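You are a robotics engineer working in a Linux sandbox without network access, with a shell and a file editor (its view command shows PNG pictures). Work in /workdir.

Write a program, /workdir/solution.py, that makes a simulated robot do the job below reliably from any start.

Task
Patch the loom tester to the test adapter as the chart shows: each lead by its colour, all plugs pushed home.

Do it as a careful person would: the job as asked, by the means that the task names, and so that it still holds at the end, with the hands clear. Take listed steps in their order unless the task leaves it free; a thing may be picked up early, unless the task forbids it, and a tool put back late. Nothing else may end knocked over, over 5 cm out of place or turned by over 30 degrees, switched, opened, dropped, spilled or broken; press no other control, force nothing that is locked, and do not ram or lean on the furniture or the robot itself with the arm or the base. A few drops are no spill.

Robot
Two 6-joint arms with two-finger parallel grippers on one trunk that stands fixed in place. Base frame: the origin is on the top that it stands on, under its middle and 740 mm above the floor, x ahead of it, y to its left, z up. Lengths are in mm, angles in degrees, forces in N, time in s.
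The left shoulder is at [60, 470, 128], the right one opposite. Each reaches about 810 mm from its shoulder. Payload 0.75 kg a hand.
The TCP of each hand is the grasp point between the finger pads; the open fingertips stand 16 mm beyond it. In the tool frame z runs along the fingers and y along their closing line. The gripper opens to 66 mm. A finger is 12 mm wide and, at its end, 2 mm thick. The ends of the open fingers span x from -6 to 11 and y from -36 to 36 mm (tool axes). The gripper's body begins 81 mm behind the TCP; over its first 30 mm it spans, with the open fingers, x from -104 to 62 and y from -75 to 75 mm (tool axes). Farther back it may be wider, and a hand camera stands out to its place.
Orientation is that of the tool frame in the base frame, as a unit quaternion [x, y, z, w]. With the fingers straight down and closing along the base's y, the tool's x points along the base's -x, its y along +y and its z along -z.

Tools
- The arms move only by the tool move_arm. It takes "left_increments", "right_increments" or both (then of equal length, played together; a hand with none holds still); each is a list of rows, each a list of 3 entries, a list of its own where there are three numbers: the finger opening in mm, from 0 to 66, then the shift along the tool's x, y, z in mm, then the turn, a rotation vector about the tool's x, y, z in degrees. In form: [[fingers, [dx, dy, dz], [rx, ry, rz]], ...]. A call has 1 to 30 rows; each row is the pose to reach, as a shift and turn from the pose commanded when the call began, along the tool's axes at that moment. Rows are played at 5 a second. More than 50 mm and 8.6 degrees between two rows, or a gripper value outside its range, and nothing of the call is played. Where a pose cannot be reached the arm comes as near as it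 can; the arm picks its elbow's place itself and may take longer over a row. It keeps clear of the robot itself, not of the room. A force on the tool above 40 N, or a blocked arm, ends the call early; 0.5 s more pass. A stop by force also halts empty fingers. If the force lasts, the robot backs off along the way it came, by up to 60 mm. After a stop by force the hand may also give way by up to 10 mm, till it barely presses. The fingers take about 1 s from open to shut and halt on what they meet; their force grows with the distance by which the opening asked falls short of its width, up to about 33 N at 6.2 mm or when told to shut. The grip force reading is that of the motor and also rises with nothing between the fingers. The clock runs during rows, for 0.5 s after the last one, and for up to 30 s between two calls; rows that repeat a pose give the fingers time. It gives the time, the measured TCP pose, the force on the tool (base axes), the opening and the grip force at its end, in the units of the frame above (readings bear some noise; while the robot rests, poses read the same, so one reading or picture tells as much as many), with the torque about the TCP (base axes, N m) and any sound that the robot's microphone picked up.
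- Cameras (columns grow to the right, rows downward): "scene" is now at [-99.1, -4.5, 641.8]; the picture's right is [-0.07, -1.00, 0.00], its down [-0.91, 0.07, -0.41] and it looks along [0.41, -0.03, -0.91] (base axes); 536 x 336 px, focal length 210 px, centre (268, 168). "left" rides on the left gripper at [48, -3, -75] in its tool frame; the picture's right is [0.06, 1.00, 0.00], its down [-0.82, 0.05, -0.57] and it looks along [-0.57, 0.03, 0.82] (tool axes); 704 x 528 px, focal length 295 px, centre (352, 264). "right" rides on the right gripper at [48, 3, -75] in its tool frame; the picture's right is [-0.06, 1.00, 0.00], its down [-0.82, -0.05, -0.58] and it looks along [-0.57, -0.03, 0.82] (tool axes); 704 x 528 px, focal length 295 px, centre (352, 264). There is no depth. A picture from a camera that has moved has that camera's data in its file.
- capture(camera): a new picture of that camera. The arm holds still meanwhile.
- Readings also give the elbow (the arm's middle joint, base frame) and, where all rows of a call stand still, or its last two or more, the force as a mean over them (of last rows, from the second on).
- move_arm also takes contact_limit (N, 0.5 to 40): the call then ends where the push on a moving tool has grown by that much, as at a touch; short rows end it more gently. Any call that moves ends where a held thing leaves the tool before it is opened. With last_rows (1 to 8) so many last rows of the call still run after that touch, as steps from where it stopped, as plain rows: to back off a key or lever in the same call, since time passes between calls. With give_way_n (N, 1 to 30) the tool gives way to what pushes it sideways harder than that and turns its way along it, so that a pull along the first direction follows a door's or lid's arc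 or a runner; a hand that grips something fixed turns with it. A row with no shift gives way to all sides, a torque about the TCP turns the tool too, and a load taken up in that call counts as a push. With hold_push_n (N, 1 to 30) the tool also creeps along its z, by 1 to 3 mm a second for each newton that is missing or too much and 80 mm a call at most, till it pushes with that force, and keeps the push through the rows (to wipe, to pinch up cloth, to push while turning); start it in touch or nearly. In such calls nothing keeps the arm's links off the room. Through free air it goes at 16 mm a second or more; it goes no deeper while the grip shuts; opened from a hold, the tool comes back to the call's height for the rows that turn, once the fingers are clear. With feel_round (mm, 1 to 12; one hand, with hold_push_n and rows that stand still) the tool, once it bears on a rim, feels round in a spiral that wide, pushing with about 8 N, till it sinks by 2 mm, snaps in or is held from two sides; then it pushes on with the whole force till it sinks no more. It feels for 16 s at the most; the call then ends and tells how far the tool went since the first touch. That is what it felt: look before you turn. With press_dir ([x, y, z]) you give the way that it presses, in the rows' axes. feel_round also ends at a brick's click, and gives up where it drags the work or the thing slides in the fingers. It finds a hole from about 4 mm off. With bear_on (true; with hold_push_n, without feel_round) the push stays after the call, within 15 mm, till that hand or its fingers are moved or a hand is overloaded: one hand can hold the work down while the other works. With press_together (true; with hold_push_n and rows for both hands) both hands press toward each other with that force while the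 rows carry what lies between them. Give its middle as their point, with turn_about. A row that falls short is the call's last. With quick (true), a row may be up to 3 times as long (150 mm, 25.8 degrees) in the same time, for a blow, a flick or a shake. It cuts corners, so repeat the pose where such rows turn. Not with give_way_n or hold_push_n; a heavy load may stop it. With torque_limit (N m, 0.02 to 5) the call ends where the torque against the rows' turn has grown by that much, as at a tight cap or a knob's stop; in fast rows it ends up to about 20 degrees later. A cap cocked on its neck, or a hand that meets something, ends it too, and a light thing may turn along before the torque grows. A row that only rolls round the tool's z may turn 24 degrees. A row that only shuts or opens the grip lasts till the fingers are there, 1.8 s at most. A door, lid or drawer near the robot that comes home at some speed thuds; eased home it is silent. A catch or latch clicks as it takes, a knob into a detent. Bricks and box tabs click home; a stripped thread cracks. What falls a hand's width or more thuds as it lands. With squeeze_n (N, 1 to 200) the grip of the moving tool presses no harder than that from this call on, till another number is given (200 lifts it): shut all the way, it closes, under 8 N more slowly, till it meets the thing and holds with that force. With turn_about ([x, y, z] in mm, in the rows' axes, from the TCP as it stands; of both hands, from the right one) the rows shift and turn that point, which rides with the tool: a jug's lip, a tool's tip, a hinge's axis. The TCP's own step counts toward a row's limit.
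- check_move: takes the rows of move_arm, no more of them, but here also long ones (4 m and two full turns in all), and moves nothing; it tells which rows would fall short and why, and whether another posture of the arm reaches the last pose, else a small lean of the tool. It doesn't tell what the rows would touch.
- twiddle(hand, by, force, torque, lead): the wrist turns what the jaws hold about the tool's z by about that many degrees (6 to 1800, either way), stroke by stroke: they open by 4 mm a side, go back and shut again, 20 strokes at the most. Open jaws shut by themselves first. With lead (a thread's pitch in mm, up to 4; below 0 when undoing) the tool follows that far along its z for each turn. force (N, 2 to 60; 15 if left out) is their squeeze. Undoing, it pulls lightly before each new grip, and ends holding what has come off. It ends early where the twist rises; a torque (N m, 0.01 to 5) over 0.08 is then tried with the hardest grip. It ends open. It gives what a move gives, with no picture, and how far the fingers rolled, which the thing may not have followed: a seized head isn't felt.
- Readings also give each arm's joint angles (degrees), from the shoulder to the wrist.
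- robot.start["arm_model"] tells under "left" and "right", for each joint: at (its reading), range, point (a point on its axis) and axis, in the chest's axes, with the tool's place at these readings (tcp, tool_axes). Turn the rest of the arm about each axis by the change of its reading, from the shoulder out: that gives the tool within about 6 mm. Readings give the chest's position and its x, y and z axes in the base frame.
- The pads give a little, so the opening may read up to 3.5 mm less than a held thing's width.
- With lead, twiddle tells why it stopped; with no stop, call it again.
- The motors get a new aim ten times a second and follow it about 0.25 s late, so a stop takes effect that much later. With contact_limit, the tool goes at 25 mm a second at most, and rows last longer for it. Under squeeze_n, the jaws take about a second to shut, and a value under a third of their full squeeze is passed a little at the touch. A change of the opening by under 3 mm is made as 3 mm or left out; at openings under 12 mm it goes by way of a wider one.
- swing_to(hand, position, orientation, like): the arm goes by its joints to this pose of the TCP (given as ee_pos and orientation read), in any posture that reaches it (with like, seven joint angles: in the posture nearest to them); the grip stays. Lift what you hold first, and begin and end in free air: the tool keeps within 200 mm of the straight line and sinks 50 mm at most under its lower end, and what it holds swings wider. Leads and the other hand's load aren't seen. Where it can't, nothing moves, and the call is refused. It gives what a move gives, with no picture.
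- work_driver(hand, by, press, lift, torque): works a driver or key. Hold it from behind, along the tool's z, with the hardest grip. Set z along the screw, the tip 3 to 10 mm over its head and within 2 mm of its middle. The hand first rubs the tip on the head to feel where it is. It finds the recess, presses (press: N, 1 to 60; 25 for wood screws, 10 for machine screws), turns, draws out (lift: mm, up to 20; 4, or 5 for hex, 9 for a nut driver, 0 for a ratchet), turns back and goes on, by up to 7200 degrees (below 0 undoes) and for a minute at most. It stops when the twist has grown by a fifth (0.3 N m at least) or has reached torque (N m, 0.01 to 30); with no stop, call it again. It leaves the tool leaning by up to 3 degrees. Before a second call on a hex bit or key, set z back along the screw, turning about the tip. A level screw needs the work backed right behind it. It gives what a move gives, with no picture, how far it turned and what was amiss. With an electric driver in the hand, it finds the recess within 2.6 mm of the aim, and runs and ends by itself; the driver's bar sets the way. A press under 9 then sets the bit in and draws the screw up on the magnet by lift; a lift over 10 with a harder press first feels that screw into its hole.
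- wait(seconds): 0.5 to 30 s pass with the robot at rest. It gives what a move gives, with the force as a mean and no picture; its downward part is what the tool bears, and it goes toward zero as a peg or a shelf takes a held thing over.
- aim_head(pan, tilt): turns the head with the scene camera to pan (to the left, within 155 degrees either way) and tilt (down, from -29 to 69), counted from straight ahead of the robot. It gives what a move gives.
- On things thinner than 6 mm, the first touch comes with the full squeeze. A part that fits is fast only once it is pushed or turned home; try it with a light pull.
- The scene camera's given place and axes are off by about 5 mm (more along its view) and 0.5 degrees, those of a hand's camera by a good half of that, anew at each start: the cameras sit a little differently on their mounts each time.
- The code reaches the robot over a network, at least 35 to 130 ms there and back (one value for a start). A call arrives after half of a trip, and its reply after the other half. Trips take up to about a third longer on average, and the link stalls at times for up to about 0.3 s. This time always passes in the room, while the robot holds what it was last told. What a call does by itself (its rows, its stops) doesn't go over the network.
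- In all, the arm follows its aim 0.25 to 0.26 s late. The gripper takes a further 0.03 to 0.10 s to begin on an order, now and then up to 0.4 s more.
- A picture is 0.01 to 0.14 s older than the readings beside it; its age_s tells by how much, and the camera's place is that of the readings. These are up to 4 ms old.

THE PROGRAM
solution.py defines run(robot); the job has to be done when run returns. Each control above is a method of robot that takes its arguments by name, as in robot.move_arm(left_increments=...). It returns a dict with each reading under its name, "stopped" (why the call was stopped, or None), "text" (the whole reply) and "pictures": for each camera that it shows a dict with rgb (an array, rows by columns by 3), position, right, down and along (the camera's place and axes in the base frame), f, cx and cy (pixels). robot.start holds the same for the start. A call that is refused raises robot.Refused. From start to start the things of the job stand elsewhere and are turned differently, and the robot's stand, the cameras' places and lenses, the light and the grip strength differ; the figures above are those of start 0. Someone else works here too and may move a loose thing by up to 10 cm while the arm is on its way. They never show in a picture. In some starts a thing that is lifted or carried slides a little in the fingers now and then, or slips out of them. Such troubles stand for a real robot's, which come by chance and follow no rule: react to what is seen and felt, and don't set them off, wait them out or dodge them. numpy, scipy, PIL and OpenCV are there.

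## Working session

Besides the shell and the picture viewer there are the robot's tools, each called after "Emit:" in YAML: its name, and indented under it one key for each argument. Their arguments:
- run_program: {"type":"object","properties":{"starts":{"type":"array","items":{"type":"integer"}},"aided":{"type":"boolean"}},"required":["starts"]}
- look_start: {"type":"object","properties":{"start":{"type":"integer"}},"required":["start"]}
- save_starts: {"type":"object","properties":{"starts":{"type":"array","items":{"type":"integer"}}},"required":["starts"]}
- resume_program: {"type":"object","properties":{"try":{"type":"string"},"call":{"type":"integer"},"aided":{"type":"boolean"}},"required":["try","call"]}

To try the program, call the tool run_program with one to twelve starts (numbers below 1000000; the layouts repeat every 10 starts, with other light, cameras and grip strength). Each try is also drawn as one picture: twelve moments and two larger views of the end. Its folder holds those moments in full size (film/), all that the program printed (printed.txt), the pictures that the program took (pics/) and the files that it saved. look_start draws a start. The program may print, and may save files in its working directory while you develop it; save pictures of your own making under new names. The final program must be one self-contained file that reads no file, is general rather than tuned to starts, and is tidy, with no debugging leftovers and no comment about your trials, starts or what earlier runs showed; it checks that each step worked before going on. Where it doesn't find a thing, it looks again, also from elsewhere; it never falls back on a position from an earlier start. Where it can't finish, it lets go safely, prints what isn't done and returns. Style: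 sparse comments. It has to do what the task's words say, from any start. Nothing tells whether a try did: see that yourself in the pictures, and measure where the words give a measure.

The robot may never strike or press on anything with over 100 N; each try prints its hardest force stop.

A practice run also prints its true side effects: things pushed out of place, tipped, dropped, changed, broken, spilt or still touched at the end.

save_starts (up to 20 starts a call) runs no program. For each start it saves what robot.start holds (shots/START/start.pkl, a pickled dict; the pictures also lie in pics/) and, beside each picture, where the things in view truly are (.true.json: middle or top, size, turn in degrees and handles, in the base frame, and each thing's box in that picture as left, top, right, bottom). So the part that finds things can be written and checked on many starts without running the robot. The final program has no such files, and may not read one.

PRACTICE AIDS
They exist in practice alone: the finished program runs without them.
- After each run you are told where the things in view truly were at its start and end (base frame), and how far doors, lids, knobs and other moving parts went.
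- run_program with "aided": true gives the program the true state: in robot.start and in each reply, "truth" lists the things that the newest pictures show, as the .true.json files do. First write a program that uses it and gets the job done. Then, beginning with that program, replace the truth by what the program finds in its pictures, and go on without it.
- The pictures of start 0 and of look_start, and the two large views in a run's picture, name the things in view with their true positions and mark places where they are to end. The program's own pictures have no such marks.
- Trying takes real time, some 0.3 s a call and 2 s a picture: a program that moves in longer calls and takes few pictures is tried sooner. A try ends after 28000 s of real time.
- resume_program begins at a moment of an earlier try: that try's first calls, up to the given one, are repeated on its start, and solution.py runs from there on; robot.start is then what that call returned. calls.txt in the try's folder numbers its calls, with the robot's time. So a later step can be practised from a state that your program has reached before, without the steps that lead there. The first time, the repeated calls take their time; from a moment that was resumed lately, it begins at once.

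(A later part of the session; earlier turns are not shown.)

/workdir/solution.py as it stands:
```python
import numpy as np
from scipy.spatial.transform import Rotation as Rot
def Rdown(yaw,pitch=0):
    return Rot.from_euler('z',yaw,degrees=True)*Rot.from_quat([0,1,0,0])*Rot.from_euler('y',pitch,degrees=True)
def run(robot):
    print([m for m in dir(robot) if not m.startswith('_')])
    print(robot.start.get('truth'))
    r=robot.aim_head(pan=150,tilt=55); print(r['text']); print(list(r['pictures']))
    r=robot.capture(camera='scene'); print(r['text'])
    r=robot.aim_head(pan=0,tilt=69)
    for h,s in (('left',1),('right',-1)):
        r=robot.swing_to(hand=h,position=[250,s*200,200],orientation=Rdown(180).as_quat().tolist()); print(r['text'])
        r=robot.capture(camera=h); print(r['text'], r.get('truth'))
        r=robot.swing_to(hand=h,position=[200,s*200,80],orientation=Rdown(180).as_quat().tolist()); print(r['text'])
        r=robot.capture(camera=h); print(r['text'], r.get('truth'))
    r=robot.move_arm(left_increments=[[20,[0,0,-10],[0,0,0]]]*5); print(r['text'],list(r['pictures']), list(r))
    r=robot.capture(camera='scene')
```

View /workdir/runs/003_start0/film.png

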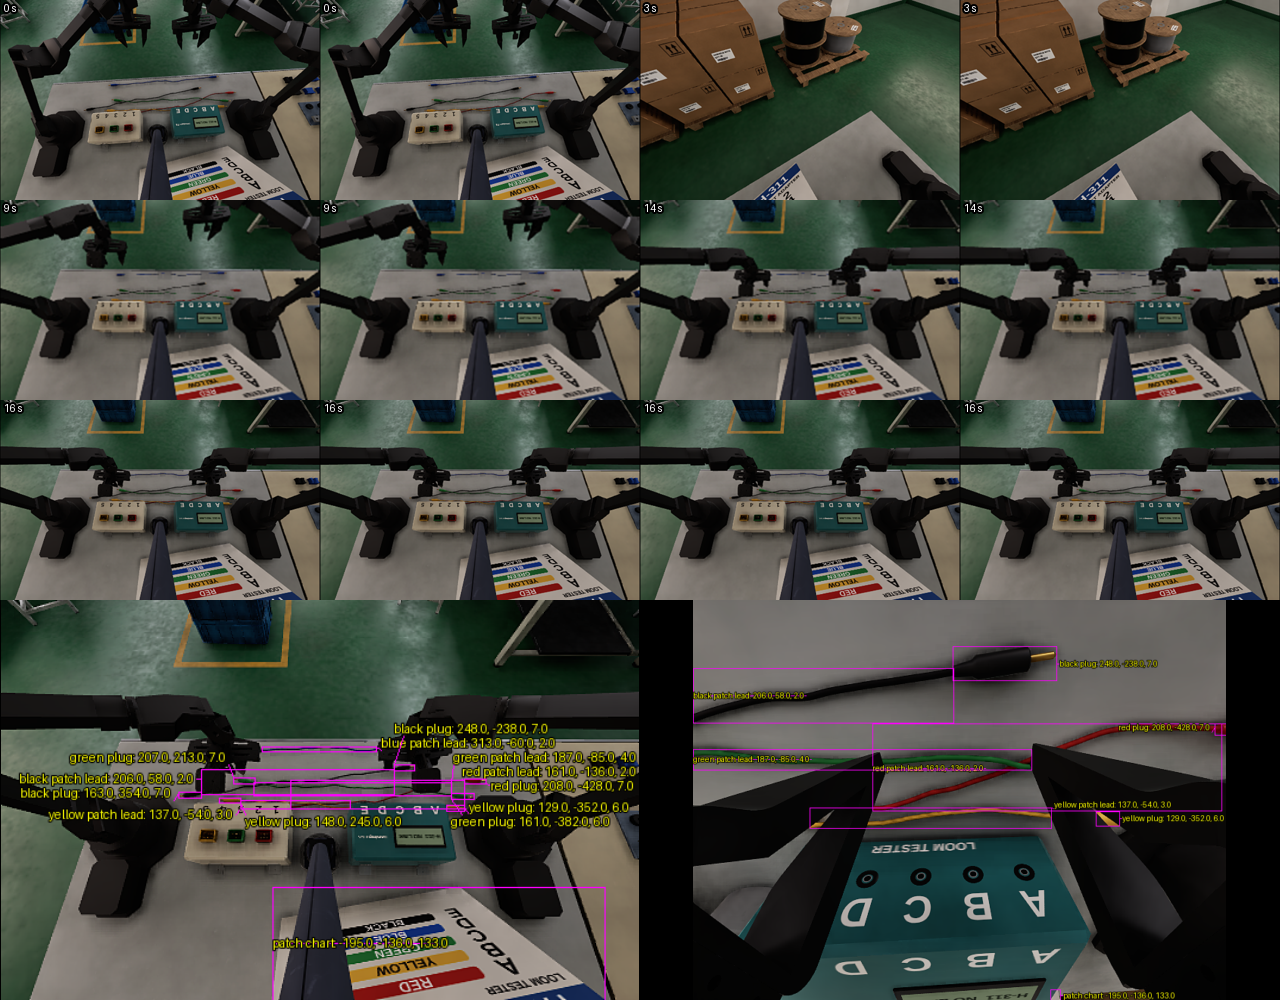

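```bash
cd /workdir/runs/003_start0/pics; python3 -c "
from PIL import Image
n=['006_left','010_right','008_left','013_right']
W=Image.new('RGB',(1408,1056))
for i,m in enumerate(n): W.paste(Image.open(m+'.png').rotate(180),((i%2)*704,(i//2)*528))
W.save('/workdir/pics/m.png')"; cat 008_left.json 013_right.json
```

```text
{"position": [249.2, 203.3, 155.3], "right": [0.062, -0.998, -0.0016], "down": [-0.8169, -0.0516, 0.5745], "along": [-0.5734, -0.0343, -0.8185], "f": 294.6, "cx": 352.0, "cy": 264.0, "age_s": 0.032}{"position": [249.4, -203.4, 155.6], "right": [-0.0609, -0.9982, 0.0003], "down": [-0.8174, 0.05, 0.5739], "along": [-0.5728, 0.0346, -0.8189], "f": 294.6, "cx": 352.0, "cy": 264.0, "age_s": 0.044}
```

View /workdir/pics/m.png

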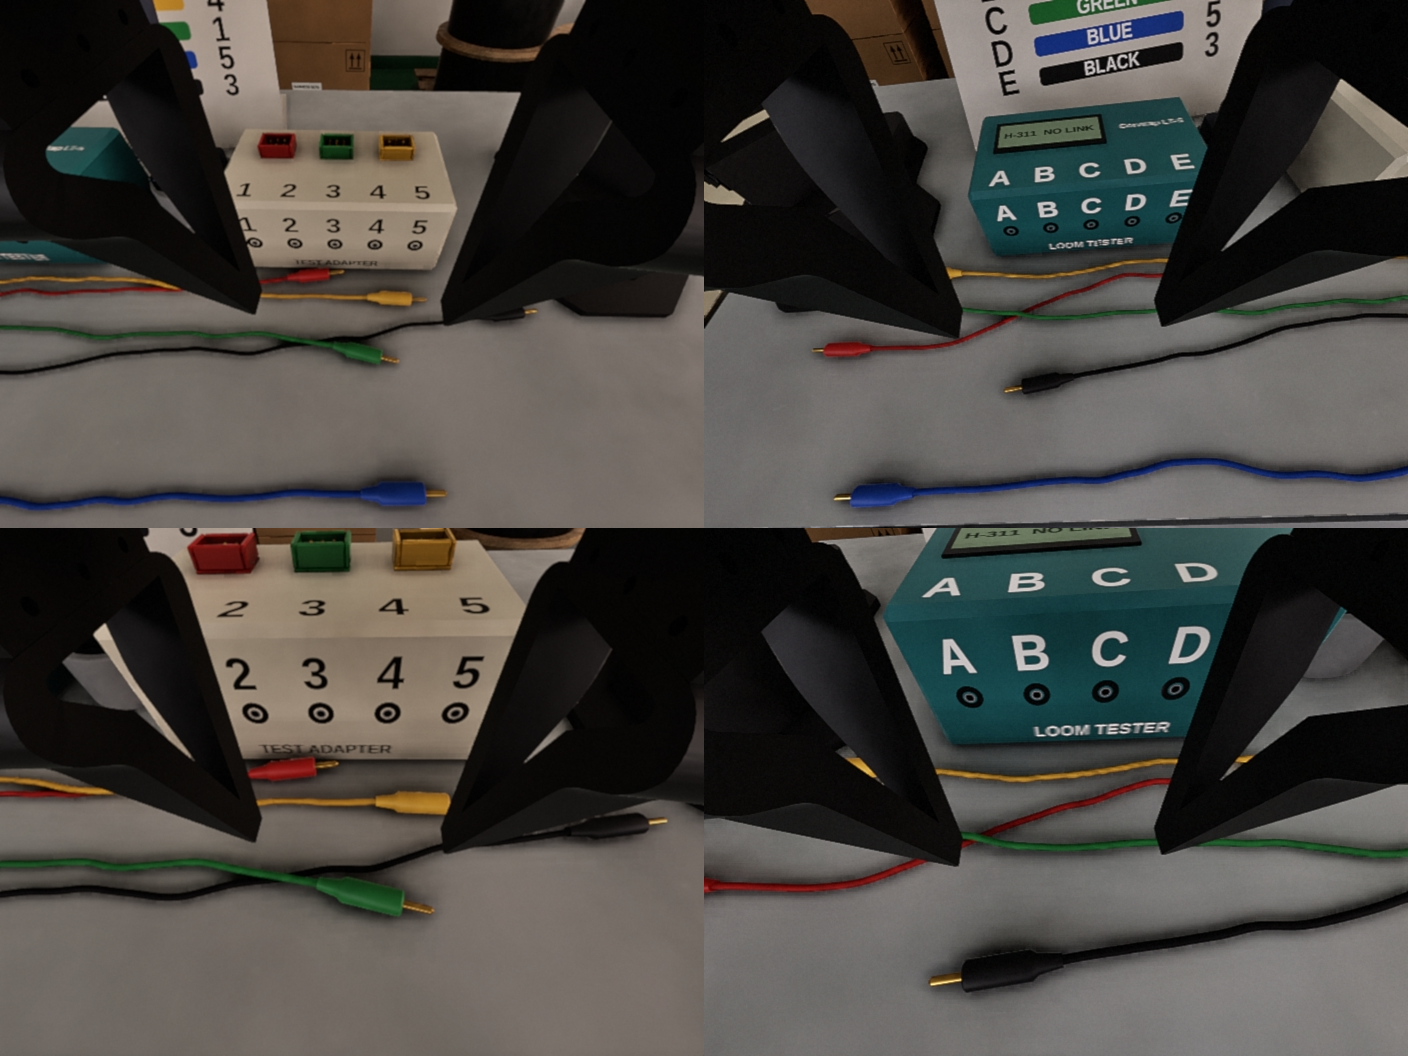

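```bash
mkdir -p /workdir/dev && cd /workdir/dev && cat > lib0.py <<'E'
import numpy as np, pickle
from scipy.spatial.transform import Rotation as Rot
J=[0,1,3,4,5,6]
def rot(axis,deg):
    return Rot.from_rotvec(np.radians(deg)*np.asarray(axis,float)).as_matrix()
def pose(p,R):
    T=np.eye(4);T[:3,:3]=R;T[:3,3]=p;return T
DOWN=np.diag([-1.,1,-1])
def tool(yaw=0,pitch=0,roll=0):
    return rot([0,0,1],yaw)@DOWN@rot([1,0,0],roll)@rot([0,1,0],pitch)
class Kin:
    def __init__(s,start,h):
        m=start['arm_model'][h]; c=np.array(start['chest position'])
        s.at=np.array(m['at'])[J]; s.rng=np.array(m['range'])[J]
        s.pt=np.array(m['point'])[J]+c; s.ax=np.array(m['axis'])[J]; s.ax/=np.linalg.norm(s.ax,axis=1)[:,None]
        s.T0=pose(np.array(m['tcp'])+c,Rot.from_matrix(np.array(m['tool_axes']).T).as_matrix())
    def fk(s,q,jac=False):
        T=np.eye(4);A=[];P=[]
        for a,p,d in zip(s.ax,s.pt,np.asarray(q)-s.at):
            A.append(T[:3,:3]@a);P.append(T[:3,:3]@p+T[:3,3])
            R=rot(a,d);T=T@pose(p-R@p,R)
        T=T@s.T0
        if not jac: return T
        A=np.array(A);P=np.array(P)
        return T,np.vstack([np.cross(A,T[:3,3]-P).T*np.pi/180,A.T])
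    def ik(s,T,q):
        q=np.array(q,float)
        for _ in range(60):
            F,Jm=s.fk(q,True)
            e=np.r_[T[:3,3]-F[:3,3],np.degrees(Rot.from_matrix(T[:3,:3]@F[:3,:3].T).as_rotvec())]
            if np.abs(e).max()<1e-3: break
            d=np.linalg.solve(Jm.T@Jm+1e-3*np.eye(6),Jm.T@e)
            q+=d*min(1,20/np.abs(d).max())
        return q
def meas(r,h):
    return pose(r[h+'_ee_pos'],Rot.from_quat(r[h+'_orientation']).as_matrix())
def joints(r,h): return np.array(r[h+'_joint angles'])[J]
def row(g,T0,T):
    D=np.linalg.inv(T0)@T
    return [float(g),D[:3,3].tolist(),np.degrees(Rot.from_matrix(D[:3,:3]).as_rotvec()).tolist()]
def swing(robot,h,T,**k):
    return robot.swing_to(hand=h,position=T[:3,3].tolist(),orientation=Rot.from_matrix(T[:3,:3]).as_quat().tolist(),**k)
def slim(r): return {k:v for k,v in r.items() if k not in('pictures','text')}
E
cat > e2.py <<'E'
def run(robot):
    H=('left','right'); K={h:Kin(robot.start,h) for h in H}; log=[]
    cmd={};q0={}
    for h,s in zip(H,(1,-1)):
        cmd[h]=pose([190,s*200,130],tool(0,35)); r=swing(robot,h,cmd[h])
        q0[h]=K[h].ik(cmd[h],joints(r,h)); print(h,q0[h].round(2),joints(r,h), K[h].fk(joints(r,h))[:3,3]-meas(r,h)[:3,3])
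    def go(dq,n=3,tag=''):
        rows={}
        for h in H:
            T=K[h].fk(q0[h]+dq); rows[h+'_increments']=[row(13,cmd[h],T)]*n; cmd[h]=T
        r=robot.move_arm(**rows); log.append((tag,dq.copy(),slim(r))); return r
    for j in range(6):
        for v in [2,3,2.5,2,1.5,1,.5,0,-.5,-1,-2,-1.5,-1,-.5,0,.5,1,1.2,1.4,1.6,0]:
            dq=np.zeros(6);dq[j]=v; go(dq,tag=j)
    dq=np.zeros(6)+2; go(dq,1,'step')
    for i in range(6): log.append(('wait',dq,slim(robot.wait(seconds=.5 if i<4 else 5))))
    pickle.dump((q0,log,slim(robot.start)),open('log.pkl','wb'))
    robot.capture(camera='left')
    swing(robot,'left',pose([280,200,200],tool(0,0)))
    swing(robot,'right',pose([280,-60,100],tool(90,0)))
    swing(robot,'left',pose([280,150,130],tool(90,0)@np.eye(3)))
    for yaw in (90,0):
        swing(robot,'right',pose([280,-80,120],tool(yaw,0)))
        r=swing(robot,'left',pose([280,130,140],tool(-90,-55)))
        robot.capture(camera='left')
        robot.capture(camera='scene')
E
cat lib0.py e2.py > ../solution.py
```

```text
(no output)
```

Emit:
run_program:
  starts: [0]

```text
start 0: the program ran to its end; ended at 175 s after 147 calls; force stops 0; side effects: none; picture: runs/004_start0/film.png
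truly, at the start (base frame, mm): red patch lead middle [161.0, -136.0, 2.0]; red plug middle [208.0, -428.0, 7.0], turned 179.0 degrees; yellow patch lead middle [137.0, -54.0, 3.0]; yellow plug middle [129.0, -352.0, 6.0], turned -2.0 degrees; yellow plug middle [148.0, 245.0, 6.0], turned 178.0 degrees; green patch lead middle [187.0, -85.0, 4.0]; green plug middle [161.0, -382.0, 6.0], turned -9.0 degrees; green plug middle [207.0, 213.0, 7.0], turned 161.0 degrees; blue patch lead middle [313.0, -60.0, 2.0]; blue plug middle [320.0, -359.0, 7.0], turned 0.0 degrees; blue plug middle [306.0, 239.0, 7.0], turned -178.0 degrees; black patch lead middle [206.0, 58.0, 2.0]; black plug middle [248.0, -238.0, 7.0], turned -170.0 degrees; black plug middle [163.0, 354.0, 7.0], turned 8.0 degrees
truly, at the end (base frame, mm): red patch lead middle [161.0, -136.0, 2.0]; red plug middle [208.0, -428.0, 7.0], turned 179.0 degrees; yellow patch lead middle [137.0, -54.0, 3.0]; yellow plug middle [129.0, -352.0, 6.0], turned -2.0 degrees; yellow plug middle [148.0, 245.0, 6.0], turned 178.0 degrees; green patch lead middle [187.0, -85.0, 4.0]; green plug middle [161.0, -382.0, 6.0], turned -9.0 degrees; green plug middle [207.0, 213.0, 7.0], turned 161.0 degrees; blue patch lead middle [313.0, -60.0, 2.0]; blue plug middle [320.0, -359.0, 7.0], turned 0.0 degrees; blue plug middle [306.0, 239.0, 7.0], turned -178.0 degrees; black patch lead middle [206.0, 58.0, 2.0]; black plug middle [248.0, -238.0, 7.0], turned -170.0 degrees; black plug middle [163.0, 354.0, 7.0], turned 8.0 degrees
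left [ 47.85   6.3  108.58  25.2   90.3   42.22] [ 48.    8.5 108.2  24.8  90.6  42.5] [ 0.36994668  0.22249533 -0.05957504]
right [ 47.83   6.29 108.59  25.19  90.31  42.21] [ 48.    8.2 108.2  24.9  90.4  42.6] [0.06013906 0.26102903 0.03218077]
```

```bash
cd /workdir/runs/004_start0; ls . pics; python3 - <<'E'
import pickle,numpy as np
np.set_printoptions(suppress=True,linewidth=200,precision=2)
q0,log,st=pickle.load(open('log.pkl','rb'))
J=[0,1,3,4,5,6]
for j in range(6):
    L=[l for l in log if l[0]==j]
    print('joint',j)
    print(' cmd ',np.array([l[1][j] for l in L]))
    for h in('left','right'):
        print(' ',h[0],'  ',np.array([np.array(l[2][h+'_joint angles'])[J][j]-q0[h][j] for l in L]))
for l in log[-7:]:
    print(l[0],l[2]['time_s'],np.array(l[2]['left_joint angles'])[J]-q0['left'],l[2]['left_ee_pos'],l[2]['left_contact_force'])
from PIL import Image
import glob
n=sorted(glob.glob('pics/1*left.png'))+sorted(glob.glob('pics/1*scene.png'))[:1]
W=Image.new('RGB',(1408,1056))
for i,m in enumerate(n): W.paste(Image.open(m).point(lambda v:255*(v/255)**.55),((i%2)*704,(i//2)*528))
W.save('/workdir/pics/m.png')
E
```

```text
.:
calls.txt
film
film.png
log.pkl
pics
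printed.txt
solution.py

pics:
000_left.json
000_left.png
000_right.json
000_right.png
000_scene.json
000_scene.png
162_left.json
162_left.png
169_left.json
169_left.png
170_scene.json
170_scene.png
173_left.json
173_left.png
174_scene.json
174_scene.png
joint 0
 cmd  [ 2.   3.   2.5  2.   1.5  1.   0.5  0.  -0.5 -1.  -2.  -1.5 -1.  -0.5  0.   0.5  1.   1.2  1.4  1.6  0. ]
  l    [ 1.65  2.75  2.65  2.05  1.55  1.05  0.75  0.25 -0.55 -0.95 -1.75 -1.75 -1.35 -0.85 -0.45  0.25  0.65  0.85  1.25  1.35  0.15]
  r    [ 1.87  2.97  2.77  2.17  1.87  1.37  0.77  0.37 -0.23 -0.63 -1.63 -1.53 -1.03 -0.43 -0.13  0.37  0.97  1.07  1.27  1.27  0.37]
joint 1
 cmd  [ 2.   3.   2.5  2.   1.5  1.   0.5  0.  -0.5 -1.  -2.  -1.5 -1.  -0.5  0.   0.5  1.   1.2  1.4  1.6  0. ]
  l    [ 2.   3.1  3.1  3.1  3.1  3.   2.8  2.1  1.5  0.8 -0.2 -0.2 -0.2 -0.2 -0.1  0.4  0.9  0.9  1.5  1.7  1.7]
  r    [ 2.01  3.11  3.11  3.11  3.11  2.61  2.31  1.81  1.41  0.91 -0.09 -0.19 -0.19 -0.19  0.01  0.41  0.81  1.01  1.31  1.51  1.51]
joint 2
 cmd  [ 2.   3.   2.5  2.   1.5  1.   0.5  0.  -0.5 -1.  -2.  -1.5 -1.  -0.5  0.   0.5  1.   1.2  1.4  1.6  0. ]
  l    [ 1.82  3.02  3.02  2.62  2.22  1.62  1.12  0.62  0.12 -0.28 -1.18 -1.18 -0.78 -0.28  0.22  0.32  0.92  1.22  1.42  1.82  0.72]
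  r    [ 2.01  3.01  3.01  2.81  2.41  1.81  1.51  0.81  0.41 -0.29 -1.09 -1.19 -0.99 -0.39 -0.09  0.51  1.01  1.11  1.61  1.71  1.01]
joint 3
 cmd  [ 2.   3.   2.5  2.   1.5  1.   0.5  0.  -0.5 -1.  -2.  -1.5 -1.  -0.5  0.   0.5  1.   1.2  1.4  1.6  0. ]
  l    [ 1.6  2.5  2.5  2.   1.5  1.   0.3 -0.2 -0.3 -0.9 -1.9 -1.9 -1.3 -0.7 -0.2  0.4  0.7  0.9  1.   1.3  0. ]
  r    [ 1.71  2.81  2.81  2.11  1.51  1.11  0.71  0.11 -0.29 -0.99 -1.99 -1.79 -1.29 -0.79 -0.29  0.11  0.81  0.91  1.21  1.41  0.01]
joint 4
 cmd  [ 2.   3.   2.5  2.   1.5  1.   0.5  0.  -0.5 -1.  -2.  -1.5 -1.  -0.5  0.   0.5  1.   1.2  1.4  1.6  0. ]
  l    [ 1.3  2.4  2.4  1.9  1.5  0.6  0.5 -0.4 -0.5 -1.3 -2.  -2.  -1.6 -0.7 -0.6  0.1  0.2  0.8  0.8  0.8 -0.2]
  r    [ 1.19  2.39  2.39  1.79  1.29  0.59  0.49 -0.11 -0.71 -1.51 -2.11 -2.11 -1.61 -1.01 -0.41 -0.11  0.29  0.69  0.69  0.99 -0.11]
joint 5
 cmd  [ 2.   3.   2.5  2.   1.5  1.   0.5  0.  -0.5 -1.  -2.  -1.5 -1.  -0.5  0.   0.5  1.   1.2  1.4  1.6  0. ]
  l    [ 1.68  2.88  2.88  2.48  2.08  1.28  0.78  0.58  0.08 -0.92 -1.82 -1.52 -1.22 -0.62 -0.32  0.08  1.18  1.18  1.18  1.48  0.48]
  r    [ 1.89  2.89  2.89  2.39  1.69  1.39  0.59 -0.11 -0.11 -0.81 -1.61 -1.61 -1.01 -0.61 -0.11  0.19  0.79  0.79  1.09  1.49  0.49]
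step 148.5 [1.85 2.   2.12 1.7  1.2  1.58] [168.2, 202.9, 117.6] [1.6, 0.8, 3.8]
wait 149.5 [1.85 2.   2.32 1.8  1.3  1.58] [167.2, 203.5, 117.4] [0.5, 0.5, 2.3]
wait 150.6 [1.85 2.   2.32 1.8  1.3  1.58] [167.0, 203.6, 117.3] [-0.5, 0.3, 2.7]
wait 151.6 [1.85 2.   2.32 1.8  1.3  1.58] [166.8, 203.7, 117.2] [-0.7, 0.9, 2.3]
wait 152.7 [1.95 2.   2.42 1.8  1.3  1.58] [166.7, 203.8, 117.1] [-0.9, 1.6, 2.9]
wait 158.2 [1.95 2.1  2.42 1.8  1.4  1.68] [166.2, 204.2, 116.4] [-1.2, 2.5, 1.7]
wait 163.8 [1.95 2.2  2.52 1.8  1.4  1.68] [165.8, 204.4, 116.1] [-1.3, 2.0, 0.6]
```

View /workdir/pics/m.png

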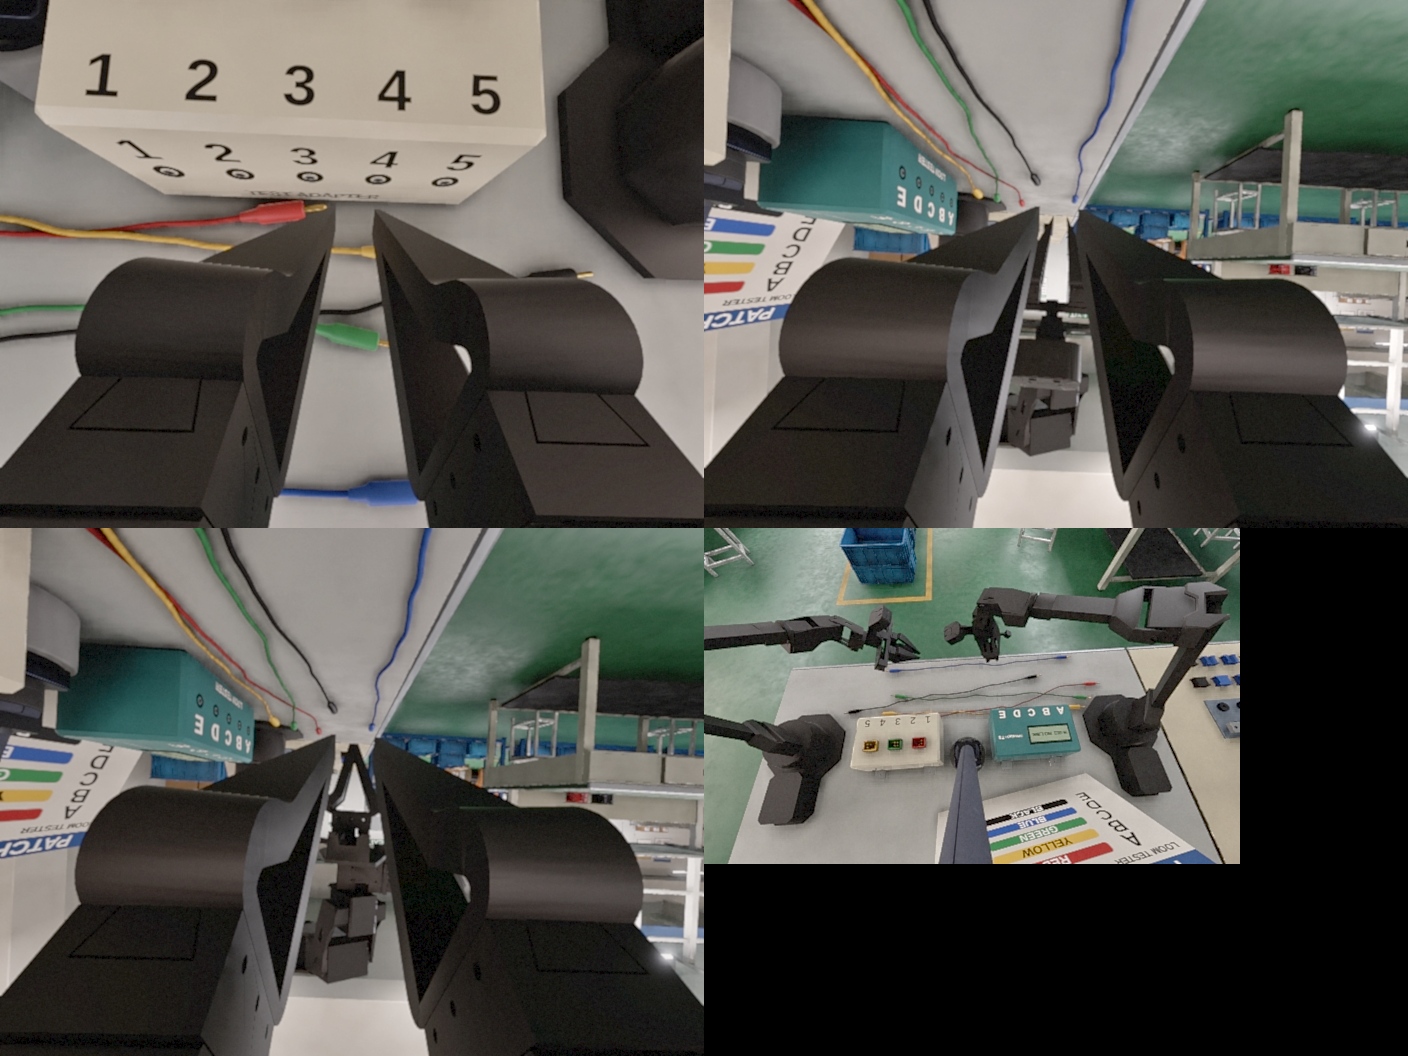

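```bash
cd /workdir/dev; cat > e3.py <<'E'
def run(robot):
    log=[]
    def cap(h,tag):
        r=robot.capture(camera=h); log.append((tag,h,r['pictures'][h],slim(last[0])))
    last=[None]
    def sw(h,T):
        try: last[0]=swing(robot,h,T)
        except robot.Refused as e: print('refused',h,T[:3,3],e)
    robot.move_arm(right_increments=[[24,[0,0,0],[0,0,0]]]*3)
    sw('left',pose([280,200,200],tool(0,0)))
    for yaw in (90,0):
        sw('right',pose([280,-100,120],tool(yaw,0)))
        sw('left',pose([280,30,240],tool(-90,-55)))
        cap('left','grip')
    sw('left',pose([280,200,200],tool(0,0)))
    robot.move_arm(right_increments=[[66,[0,0,0],[0,0,0]]]*3)
    for h,s in (('left',1),('right',-1)):
        for p,R in (([220,s*200,150],tool(0,35)),([190,s*200,90],tool(0,55)),([150,s*200,60],tool(0,35)),([180,s*230,50],tool(0,55)),([250,s*200,170],tool(0,70)),([230,s*150,130],tool(-s*0,90)),([270,s*300,150],tool(0,35)),([250,s*300,150],tool(-s*90,35))):
            sw(h,pose(p,R)); cap(h,'box')
        sw(h,pose([280,s*300,200],tool(0,35)))
    pickle.dump(log,open('log.pkl','wb'))
E
cat lib0.py e3.py > ../solution.py
```

```text
(no output)
```

Emit:
run_program:
  starts: [0]

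```text
start 0: the program ran to its end; ended at 35 s after 44 calls; force stops 0; side effects: none; picture: runs/005_start0/film.png
truly, at the start (base frame, mm): red patch lead middle [161.0, -136.0, 2.0]; red plug middle [208.0, -428.0, 7.0], turned 179.0 degrees; yellow patch lead middle [137.0, -54.0, 3.0]; yellow plug middle [129.0, -352.0, 6.0], turned -2.0 degrees; yellow plug middle [148.0, 245.0, 6.0], turned 178.0 degrees; green patch lead middle [187.0, -85.0, 4.0]; green plug middle [161.0, -382.0, 6.0], turned -9.0 degrees; green plug middle [207.0, 213.0, 7.0], turned 161.0 degrees; blue patch lead middle [313.0, -60.0, 2.0]; blue plug middle [320.0, -359.0, 7.0], turned 0.0 degrees; blue plug middle [306.0, 239.0, 7.0], turned -178.0 degrees; black patch lead middle [206.0, 58.0, 2.0]; black plug middle [248.0, -238.0, 7.0], turned -170.0 degrees; black plug middle [163.0, 354.0, 7.0], turned 8.0 degrees
truly, at the end (base frame, mm): red patch lead middle [161.0, -136.0, 2.0]; red plug middle [208.0, -428.0, 7.0], turned 179.0 degrees; red plug middle [121.0, 160.0, 7.0], turned 9.0 degrees; yellow patch lead middle [137.0, -54.0, 3.0]; yellow plug middle [129.0, -352.0, 6.0], turned -2.0 degrees; yellow plug middle [148.0, 245.0, 6.0], turned 178.0 degrees; green patch lead middle [187.0, -85.0, 4.0]; green plug middle [161.0, -382.0, 6.0], turned -9.0 degrees; green plug middle [207.0, 213.0, 7.0], turned 161.0 degrees; blue patch lead middle [313.0, -60.0, 2.0]; blue plug middle [320.0, -359.0, 7.0], turned 0.0 degrees; blue plug middle [306.0, 239.0, 7.0], turned -178.0 degrees; black patch lead middle [206.0, 58.0, 2.0]; black plug middle [248.0, -238.0, 7.0], turned -170.0 degrees; black plug middle [163.0, 354.0, 7.0], turned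 8.0 degrees
refused left [230. 150. 130.] it found no way there; nothing moved
refused right [ 230. -150.  130.] it found no way there; nothing moved
```

```bash
cd /workdir/runs/005_start0; python3 - <<'E'
import pickle,numpy as np
from PIL import Image
log=pickle.load(open('log.pkl','rb'))
def mont(idx,name,g=1,c=2):
    W=Image.new('RGB',(704*c,528*((len(idx)+c-1)//c)))
    for i,k in enumerate(idx): W.paste(Image.fromarray(log[k][2]['rgb']).point(lambda v:255*(v/255)**g),((i%c)*704,(i//c)*528))
    W.save('/workdir/pics/'+name)
mont([0,1],'m.png',.55)
mont([3,4,6,12,13,17],'m2.png')
E
```

```text
(no output)
```

View /workdir/pics/m.png

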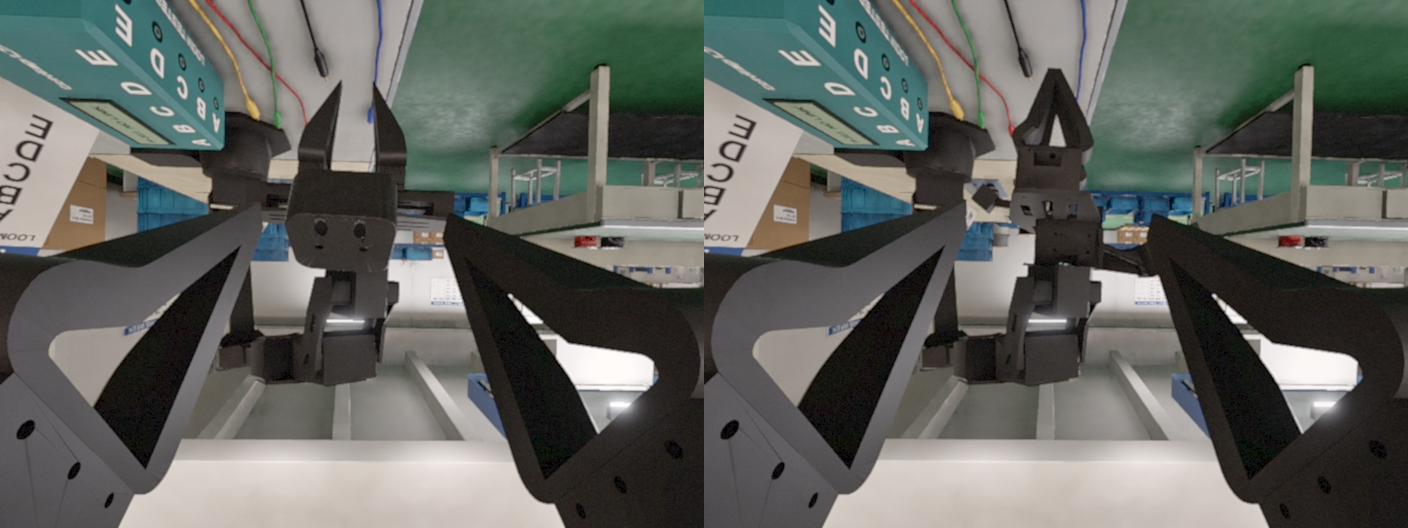

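View /workdir/pics/m2.png

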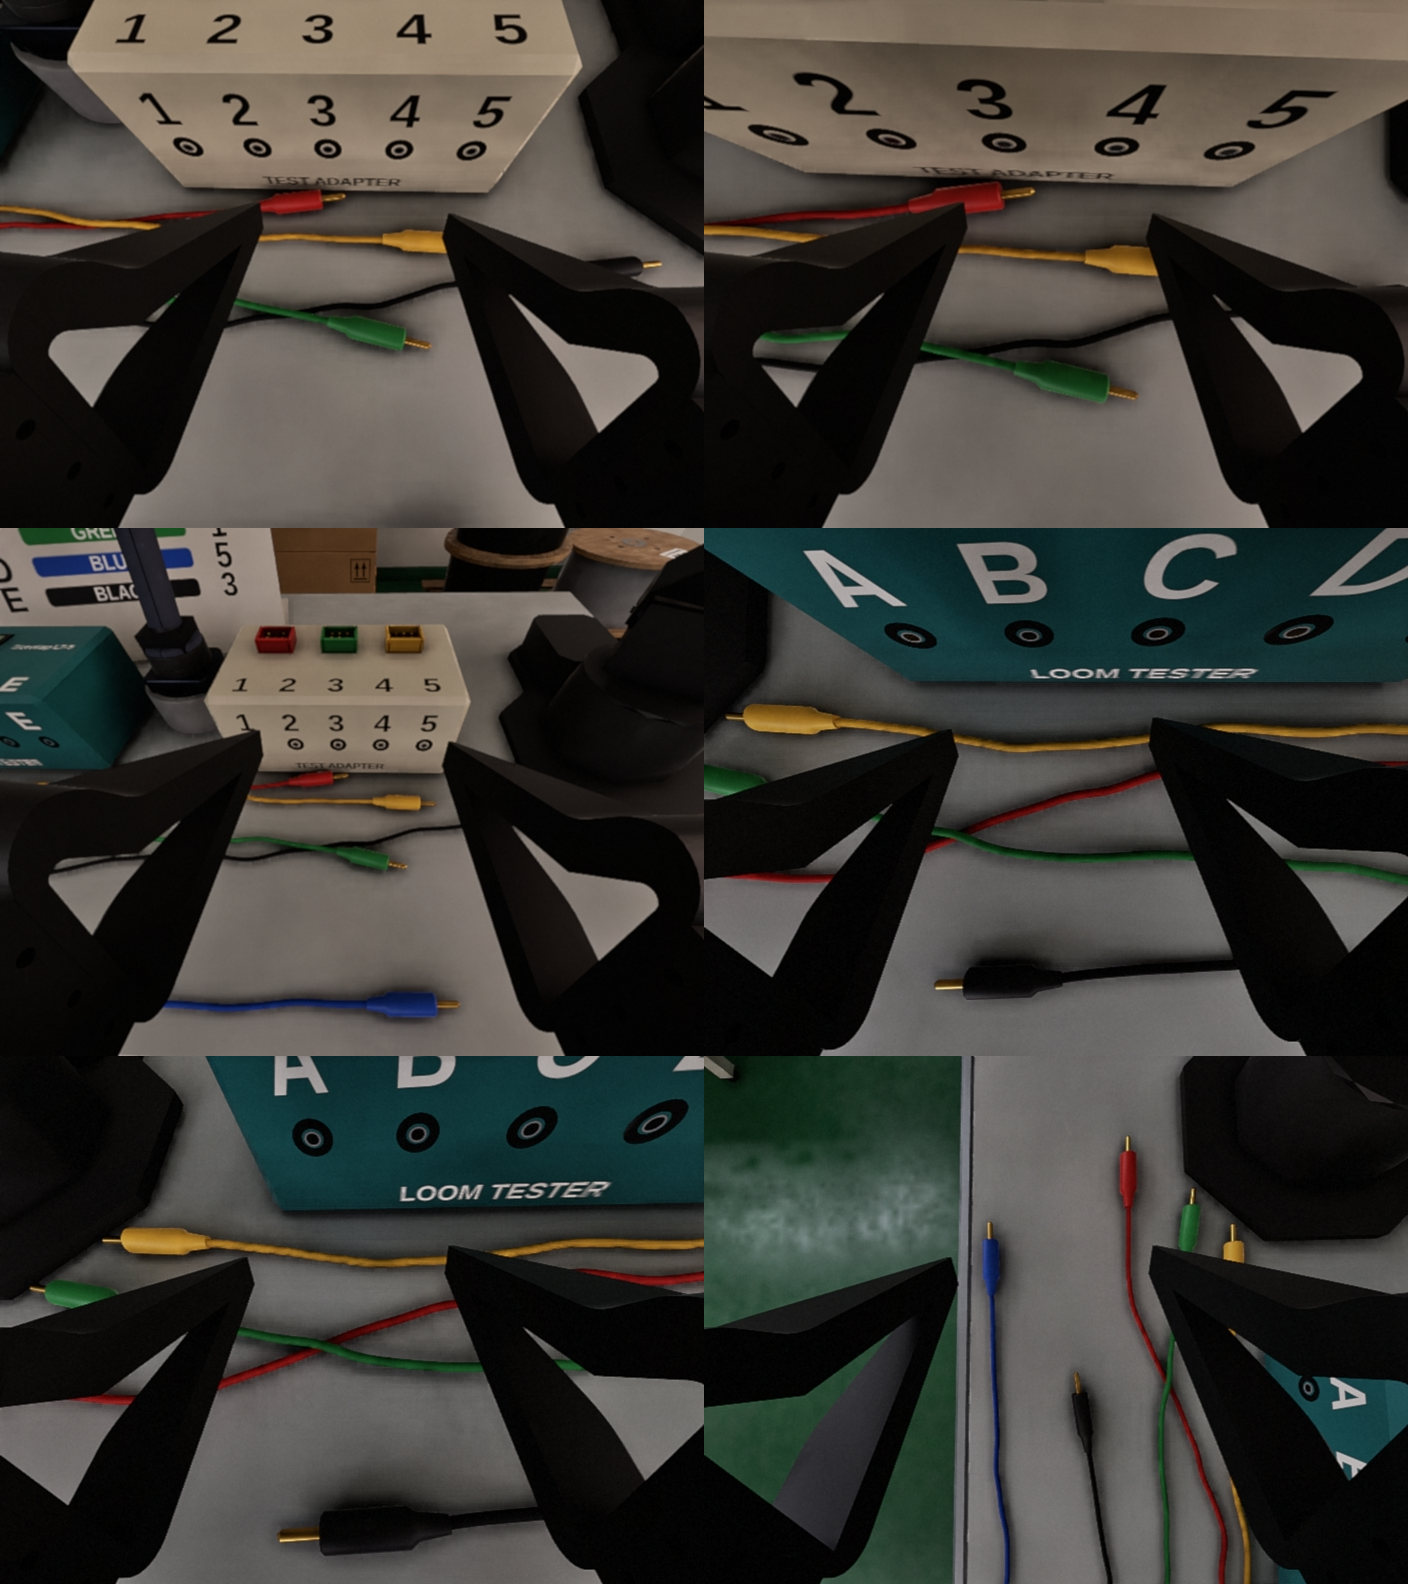

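```bash
cd /workdir/runs/005_start0; python3 - <<'E'
import pickle,numpy as np,cv2
from PIL import Image
log=pickle.load(open('log.pkl','rb'))
def crop(k,x0,y0,x1,y1,s,g=1): return Image.fromarray(log[k][2]['rgb'][y0:y1,x0:x1]).resize(((x1-x0)*s,(y1-y0)*s),Image.BICUBIC).point(lambda v:255*(v/255)**g)
W=Image.new('RGB',(1400,1100))
W.paste(crop(4,260,120,460,170,7),(0,0))
W.paste(crop(13,380,40,580,100,7,.7),(0,350))
W.paste(crop(13,270,440,470,505,5,.6),(0,770))
W.paste(crop(4,300,350,440,410,3),(980,770))
W.save('/workdir/pics/m.png')
# gripper side view rectified onto its own plane
p=log[1][2]; r=log[1][3]
from scipy.spatial.transform import Rotation as Rot
R=Rot.from_quat(r['right_orientation']).as_matrix(); t=np.array(r['right_ee_pos'])
X,Z=np.meshgrid(np.arange(-130,90,.4),np.arange(-200,40,.4))
P=t+X[...,None]*R[:,0]+Z[...,None]*R[:,2]-p['position']
u=p['cx']+p['f']*(P@p['right'])/(P@p['along']); v=p['cy']+p['f']*(P@p['down'])/(P@p['along'])
im=cv2.remap(p['rgb'],u.astype('f4'),v.astype('f4'),cv2.INTER_CUBIC); im=(255*(im/255)**.5).astype('u1')
for x in range(-120,90,20): cv2.line(im,(int((x+130)/.4),0),(int((x+130)/.4),600),(255,0,0) if x==0 else (255,255,0),1)
for z in range(-200,40,20): cv2.line(im,(0,int((z+200)/.4)),(550,int((z+200)/.4)),(255,0,0) if z==0 else (255,255,0),1)
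Image.fromarray(im).save('/workdir/pics/m2.png')
E
```

```text
(no output)
```

View /workdir/pics/m.png

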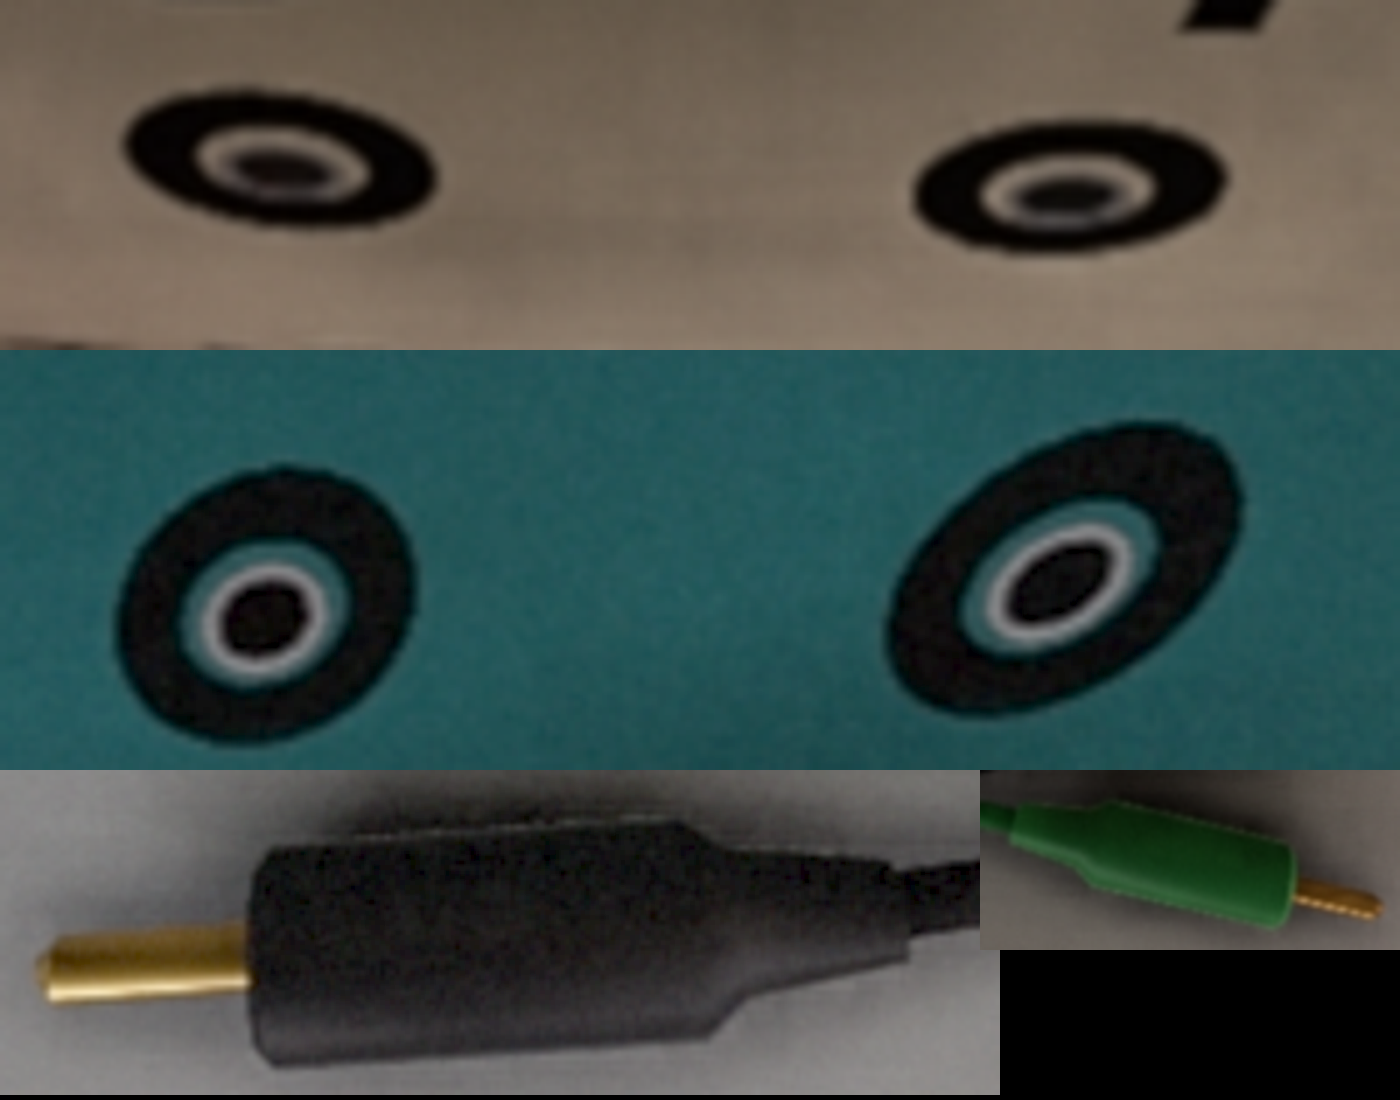

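View /workdir/pics/m2.png

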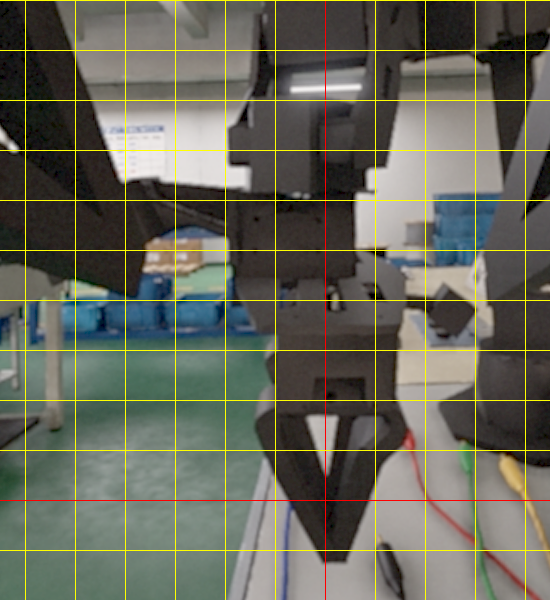

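```bash
cd /workdir/dev; cat > ba1.py <<'E'
import pickle,numpy as np,cv2,json
from scipy.optimize import least_squares
from lib0 import *
np.set_printoptions(suppress=True,linewidth=200,precision=2)
log=pickle.load(open('../runs/005_start0/log.pkl','rb'))
def rings(rgb):
    g=cv2.GaussianBlur(rgb.astype('f4').max(2),(0,0),.6)
    bg=cv2.medianBlur(rgb.max(2),51).astype('f4')
    m=(g<.55*bg).astype('u1')
    cs,hi=cv2.findContours(m,cv2.RETR_CCOMP,cv2.CHAIN_APPROX_NONE); out=[]
    for c,h in zip(cs,hi[0]):
        if h[3]<0 and h[2]>=0 and 25<len(c)<250:
            (x,y),(a,b),t=cv2.fitEllipse(c); q=(c[:,0]-[x,y])@rot([0,0,1],t)[:2,:2]
            e=np.abs(np.hypot(q[:,0]/a*2,q[:,1]/b*2)-1).mean()*a/2
            if e<.4: out.append((x,y,a,b))
    return sorted(out)
def proj(p,P,d=np.zeros(6)):
    R=Rot.from_rotvec(np.radians(d[3:])).as_matrix()@np.c_[p['right'],p['down'],p['along']]
    c=(P-p['position']-d[:3])@R
    return np.c_[p['cx']-.5+p['f']*c[:,0]/c[:,2],p['cy']-.5+p['f']*c[:,1]/c[:,2]]
def tips(rgb):
    f=rgb.astype('f4'); hsv=cv2.cvtColor(rgb,cv2.COLOR_RGB2HSV)
    return hsv
if __name__=='__main__':
  for k,(tag,h,p,r) in enumerate(log):
    if tag=='box': print(k,h,p['position'],np.array(rings(p['rgb'])).round(1).tolist())
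E
python3 ba1.py
```

```text
2 left [224.7 196.4 237. ] [[216.6, 94.5, 9.6, 24.2], [274.7, 95.3, 10.6, 22.2], [332.9, 95.6, 11.2, 21.0], [391.7, 96.4, 11.4, 21.7], [451.1, 97.0, 10.9, 23.0], [579.7, 510.1, 5.8, 14.6]]
3 left [224.3 196.9 170.8] [[187.8, 146.4, 14.4, 30.7], [257.0, 147.3, 16.4, 27.9], [327.4, 148.3, 17.9, 26.1], [398.8, 149.2, 17.9, 26.8], [471.1, 150.3, 16.7, 29.8], [580.2, 510.2, 6.4, 16.0], [620.1, 484.7, 7.6, 18.2]]
4 left [156.2 197.4 139.8] [[74.1, 134.8, 12.5, 61.5], [186.6, 138.5, 15.5, 50.7], [299.5, 142.3, 17.6, 44.0], [412.4, 146.2, 17.7, 44.1], [524.9, 150.2, 15.3, 50.7], [580.4, 510.6, 6.1, 16.0]]
5 left [211.4 227.7 128.9] [[48.0, 98.5, 19.2, 56.3], [142.6, 100.4, 22.7, 48.8], [238.2, 102.3, 26.9, 42.0], [334.8, 104.1, 31.0, 36.9], [432.2, 105.9, 29.1, 39.8], [619.7, 484.3, 8.4, 17.8]]
6 left [303.3 197.3 235.3] [[295.2, 215.6, 9.3, 15.2], [337.7, 216.0, 10.3, 14.6], [380.4, 216.4, 9.5, 15.4], [423.5, 216.8, 9.9, 15.4]]
7 left [303.5 197.3 235.4] [[295.4, 215.9, 9.8, 15.1], [337.9, 216.3, 10.0, 14.6], [380.5, 216.6, 9.6, 15.3], [423.6, 217.0, 9.8, 15.5]]
8 left [277.3 294.2 229.7] [[70.5, 23.1, 11.1, 33.1], [73.8, 470.6, 8.4, 18.7], [109.1, 499.1, 6.0, 16.8], [128.7, 23.7, 12.4, 30.1], [187.1, 24.4, 13.9, 27.1], [246.0, 25.1, 15.8, 24.7], [305.3, 26.0, 17.5, 22.5]]
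9 left [248.9 293.5 230.3] []
10 right [ 226.9 -193.7  227. ] [[283.7, 61.6, 15.1, 25.3], [347.9, 57.6, 17.1, 24.7], [415.5, 53.3, 17.5, 26.1], [487.0, 48.8, 16.3, 30.2], [562.4, 44.1, 15.2, 35.9]]
11 right [ 225.  -195.7  170.7] [[106.6, 381.7, 3.0, 24.6], [269.0, 129.3, 18.9, 30.0], [342.5, 126.9, 21.8, 28.7], [420.1, 124.5, 22.4, 30.8], [502.5, 121.8, 20.8, 36.1], [589.9, 118.8, 19.0, 43.7]]
12 right [ 156.9 -196.9  140.9] [[206.1, 107.2, 20.7, 53.7], [261.2, 155.4, 3.7, 84.3], [324.7, 105.3, 25.8, 49.1], [387.9, 156.0, 4.7, 64.6], [453.6, 103.5, 26.3, 54.4], [594.2, 101.4, 23.0, 71.4]]
13 right [ 211.7 -228.9  128.6] [[312.3, 81.1, 34.5, 41.9], [417.5, 76.1, 36.7, 44.3], [531.6, 70.8, 32.9, 56.1], [655.6, 65.0, 29.3, 71.6]]
14 right [ 302.6 -197.9  234.9] [[315.0, 204.8, 11.2, 16.2], [358.8, 202.7, 12.0, 16.1], [404.2, 200.5, 12.4, 16.6], [504.2, 474.0, 3.4, 24.0]]
15 right [ 302.9 -197.6  235.1] [[315.0, 204.9, 11.4, 16.1], [358.4, 202.8, 12.1, 15.6], [403.9, 200.7, 12.2, 16.6]]
16 right [ 277.8 -295.   230.4] []
17 right [ 249.3 -293.8  231.2] []
```

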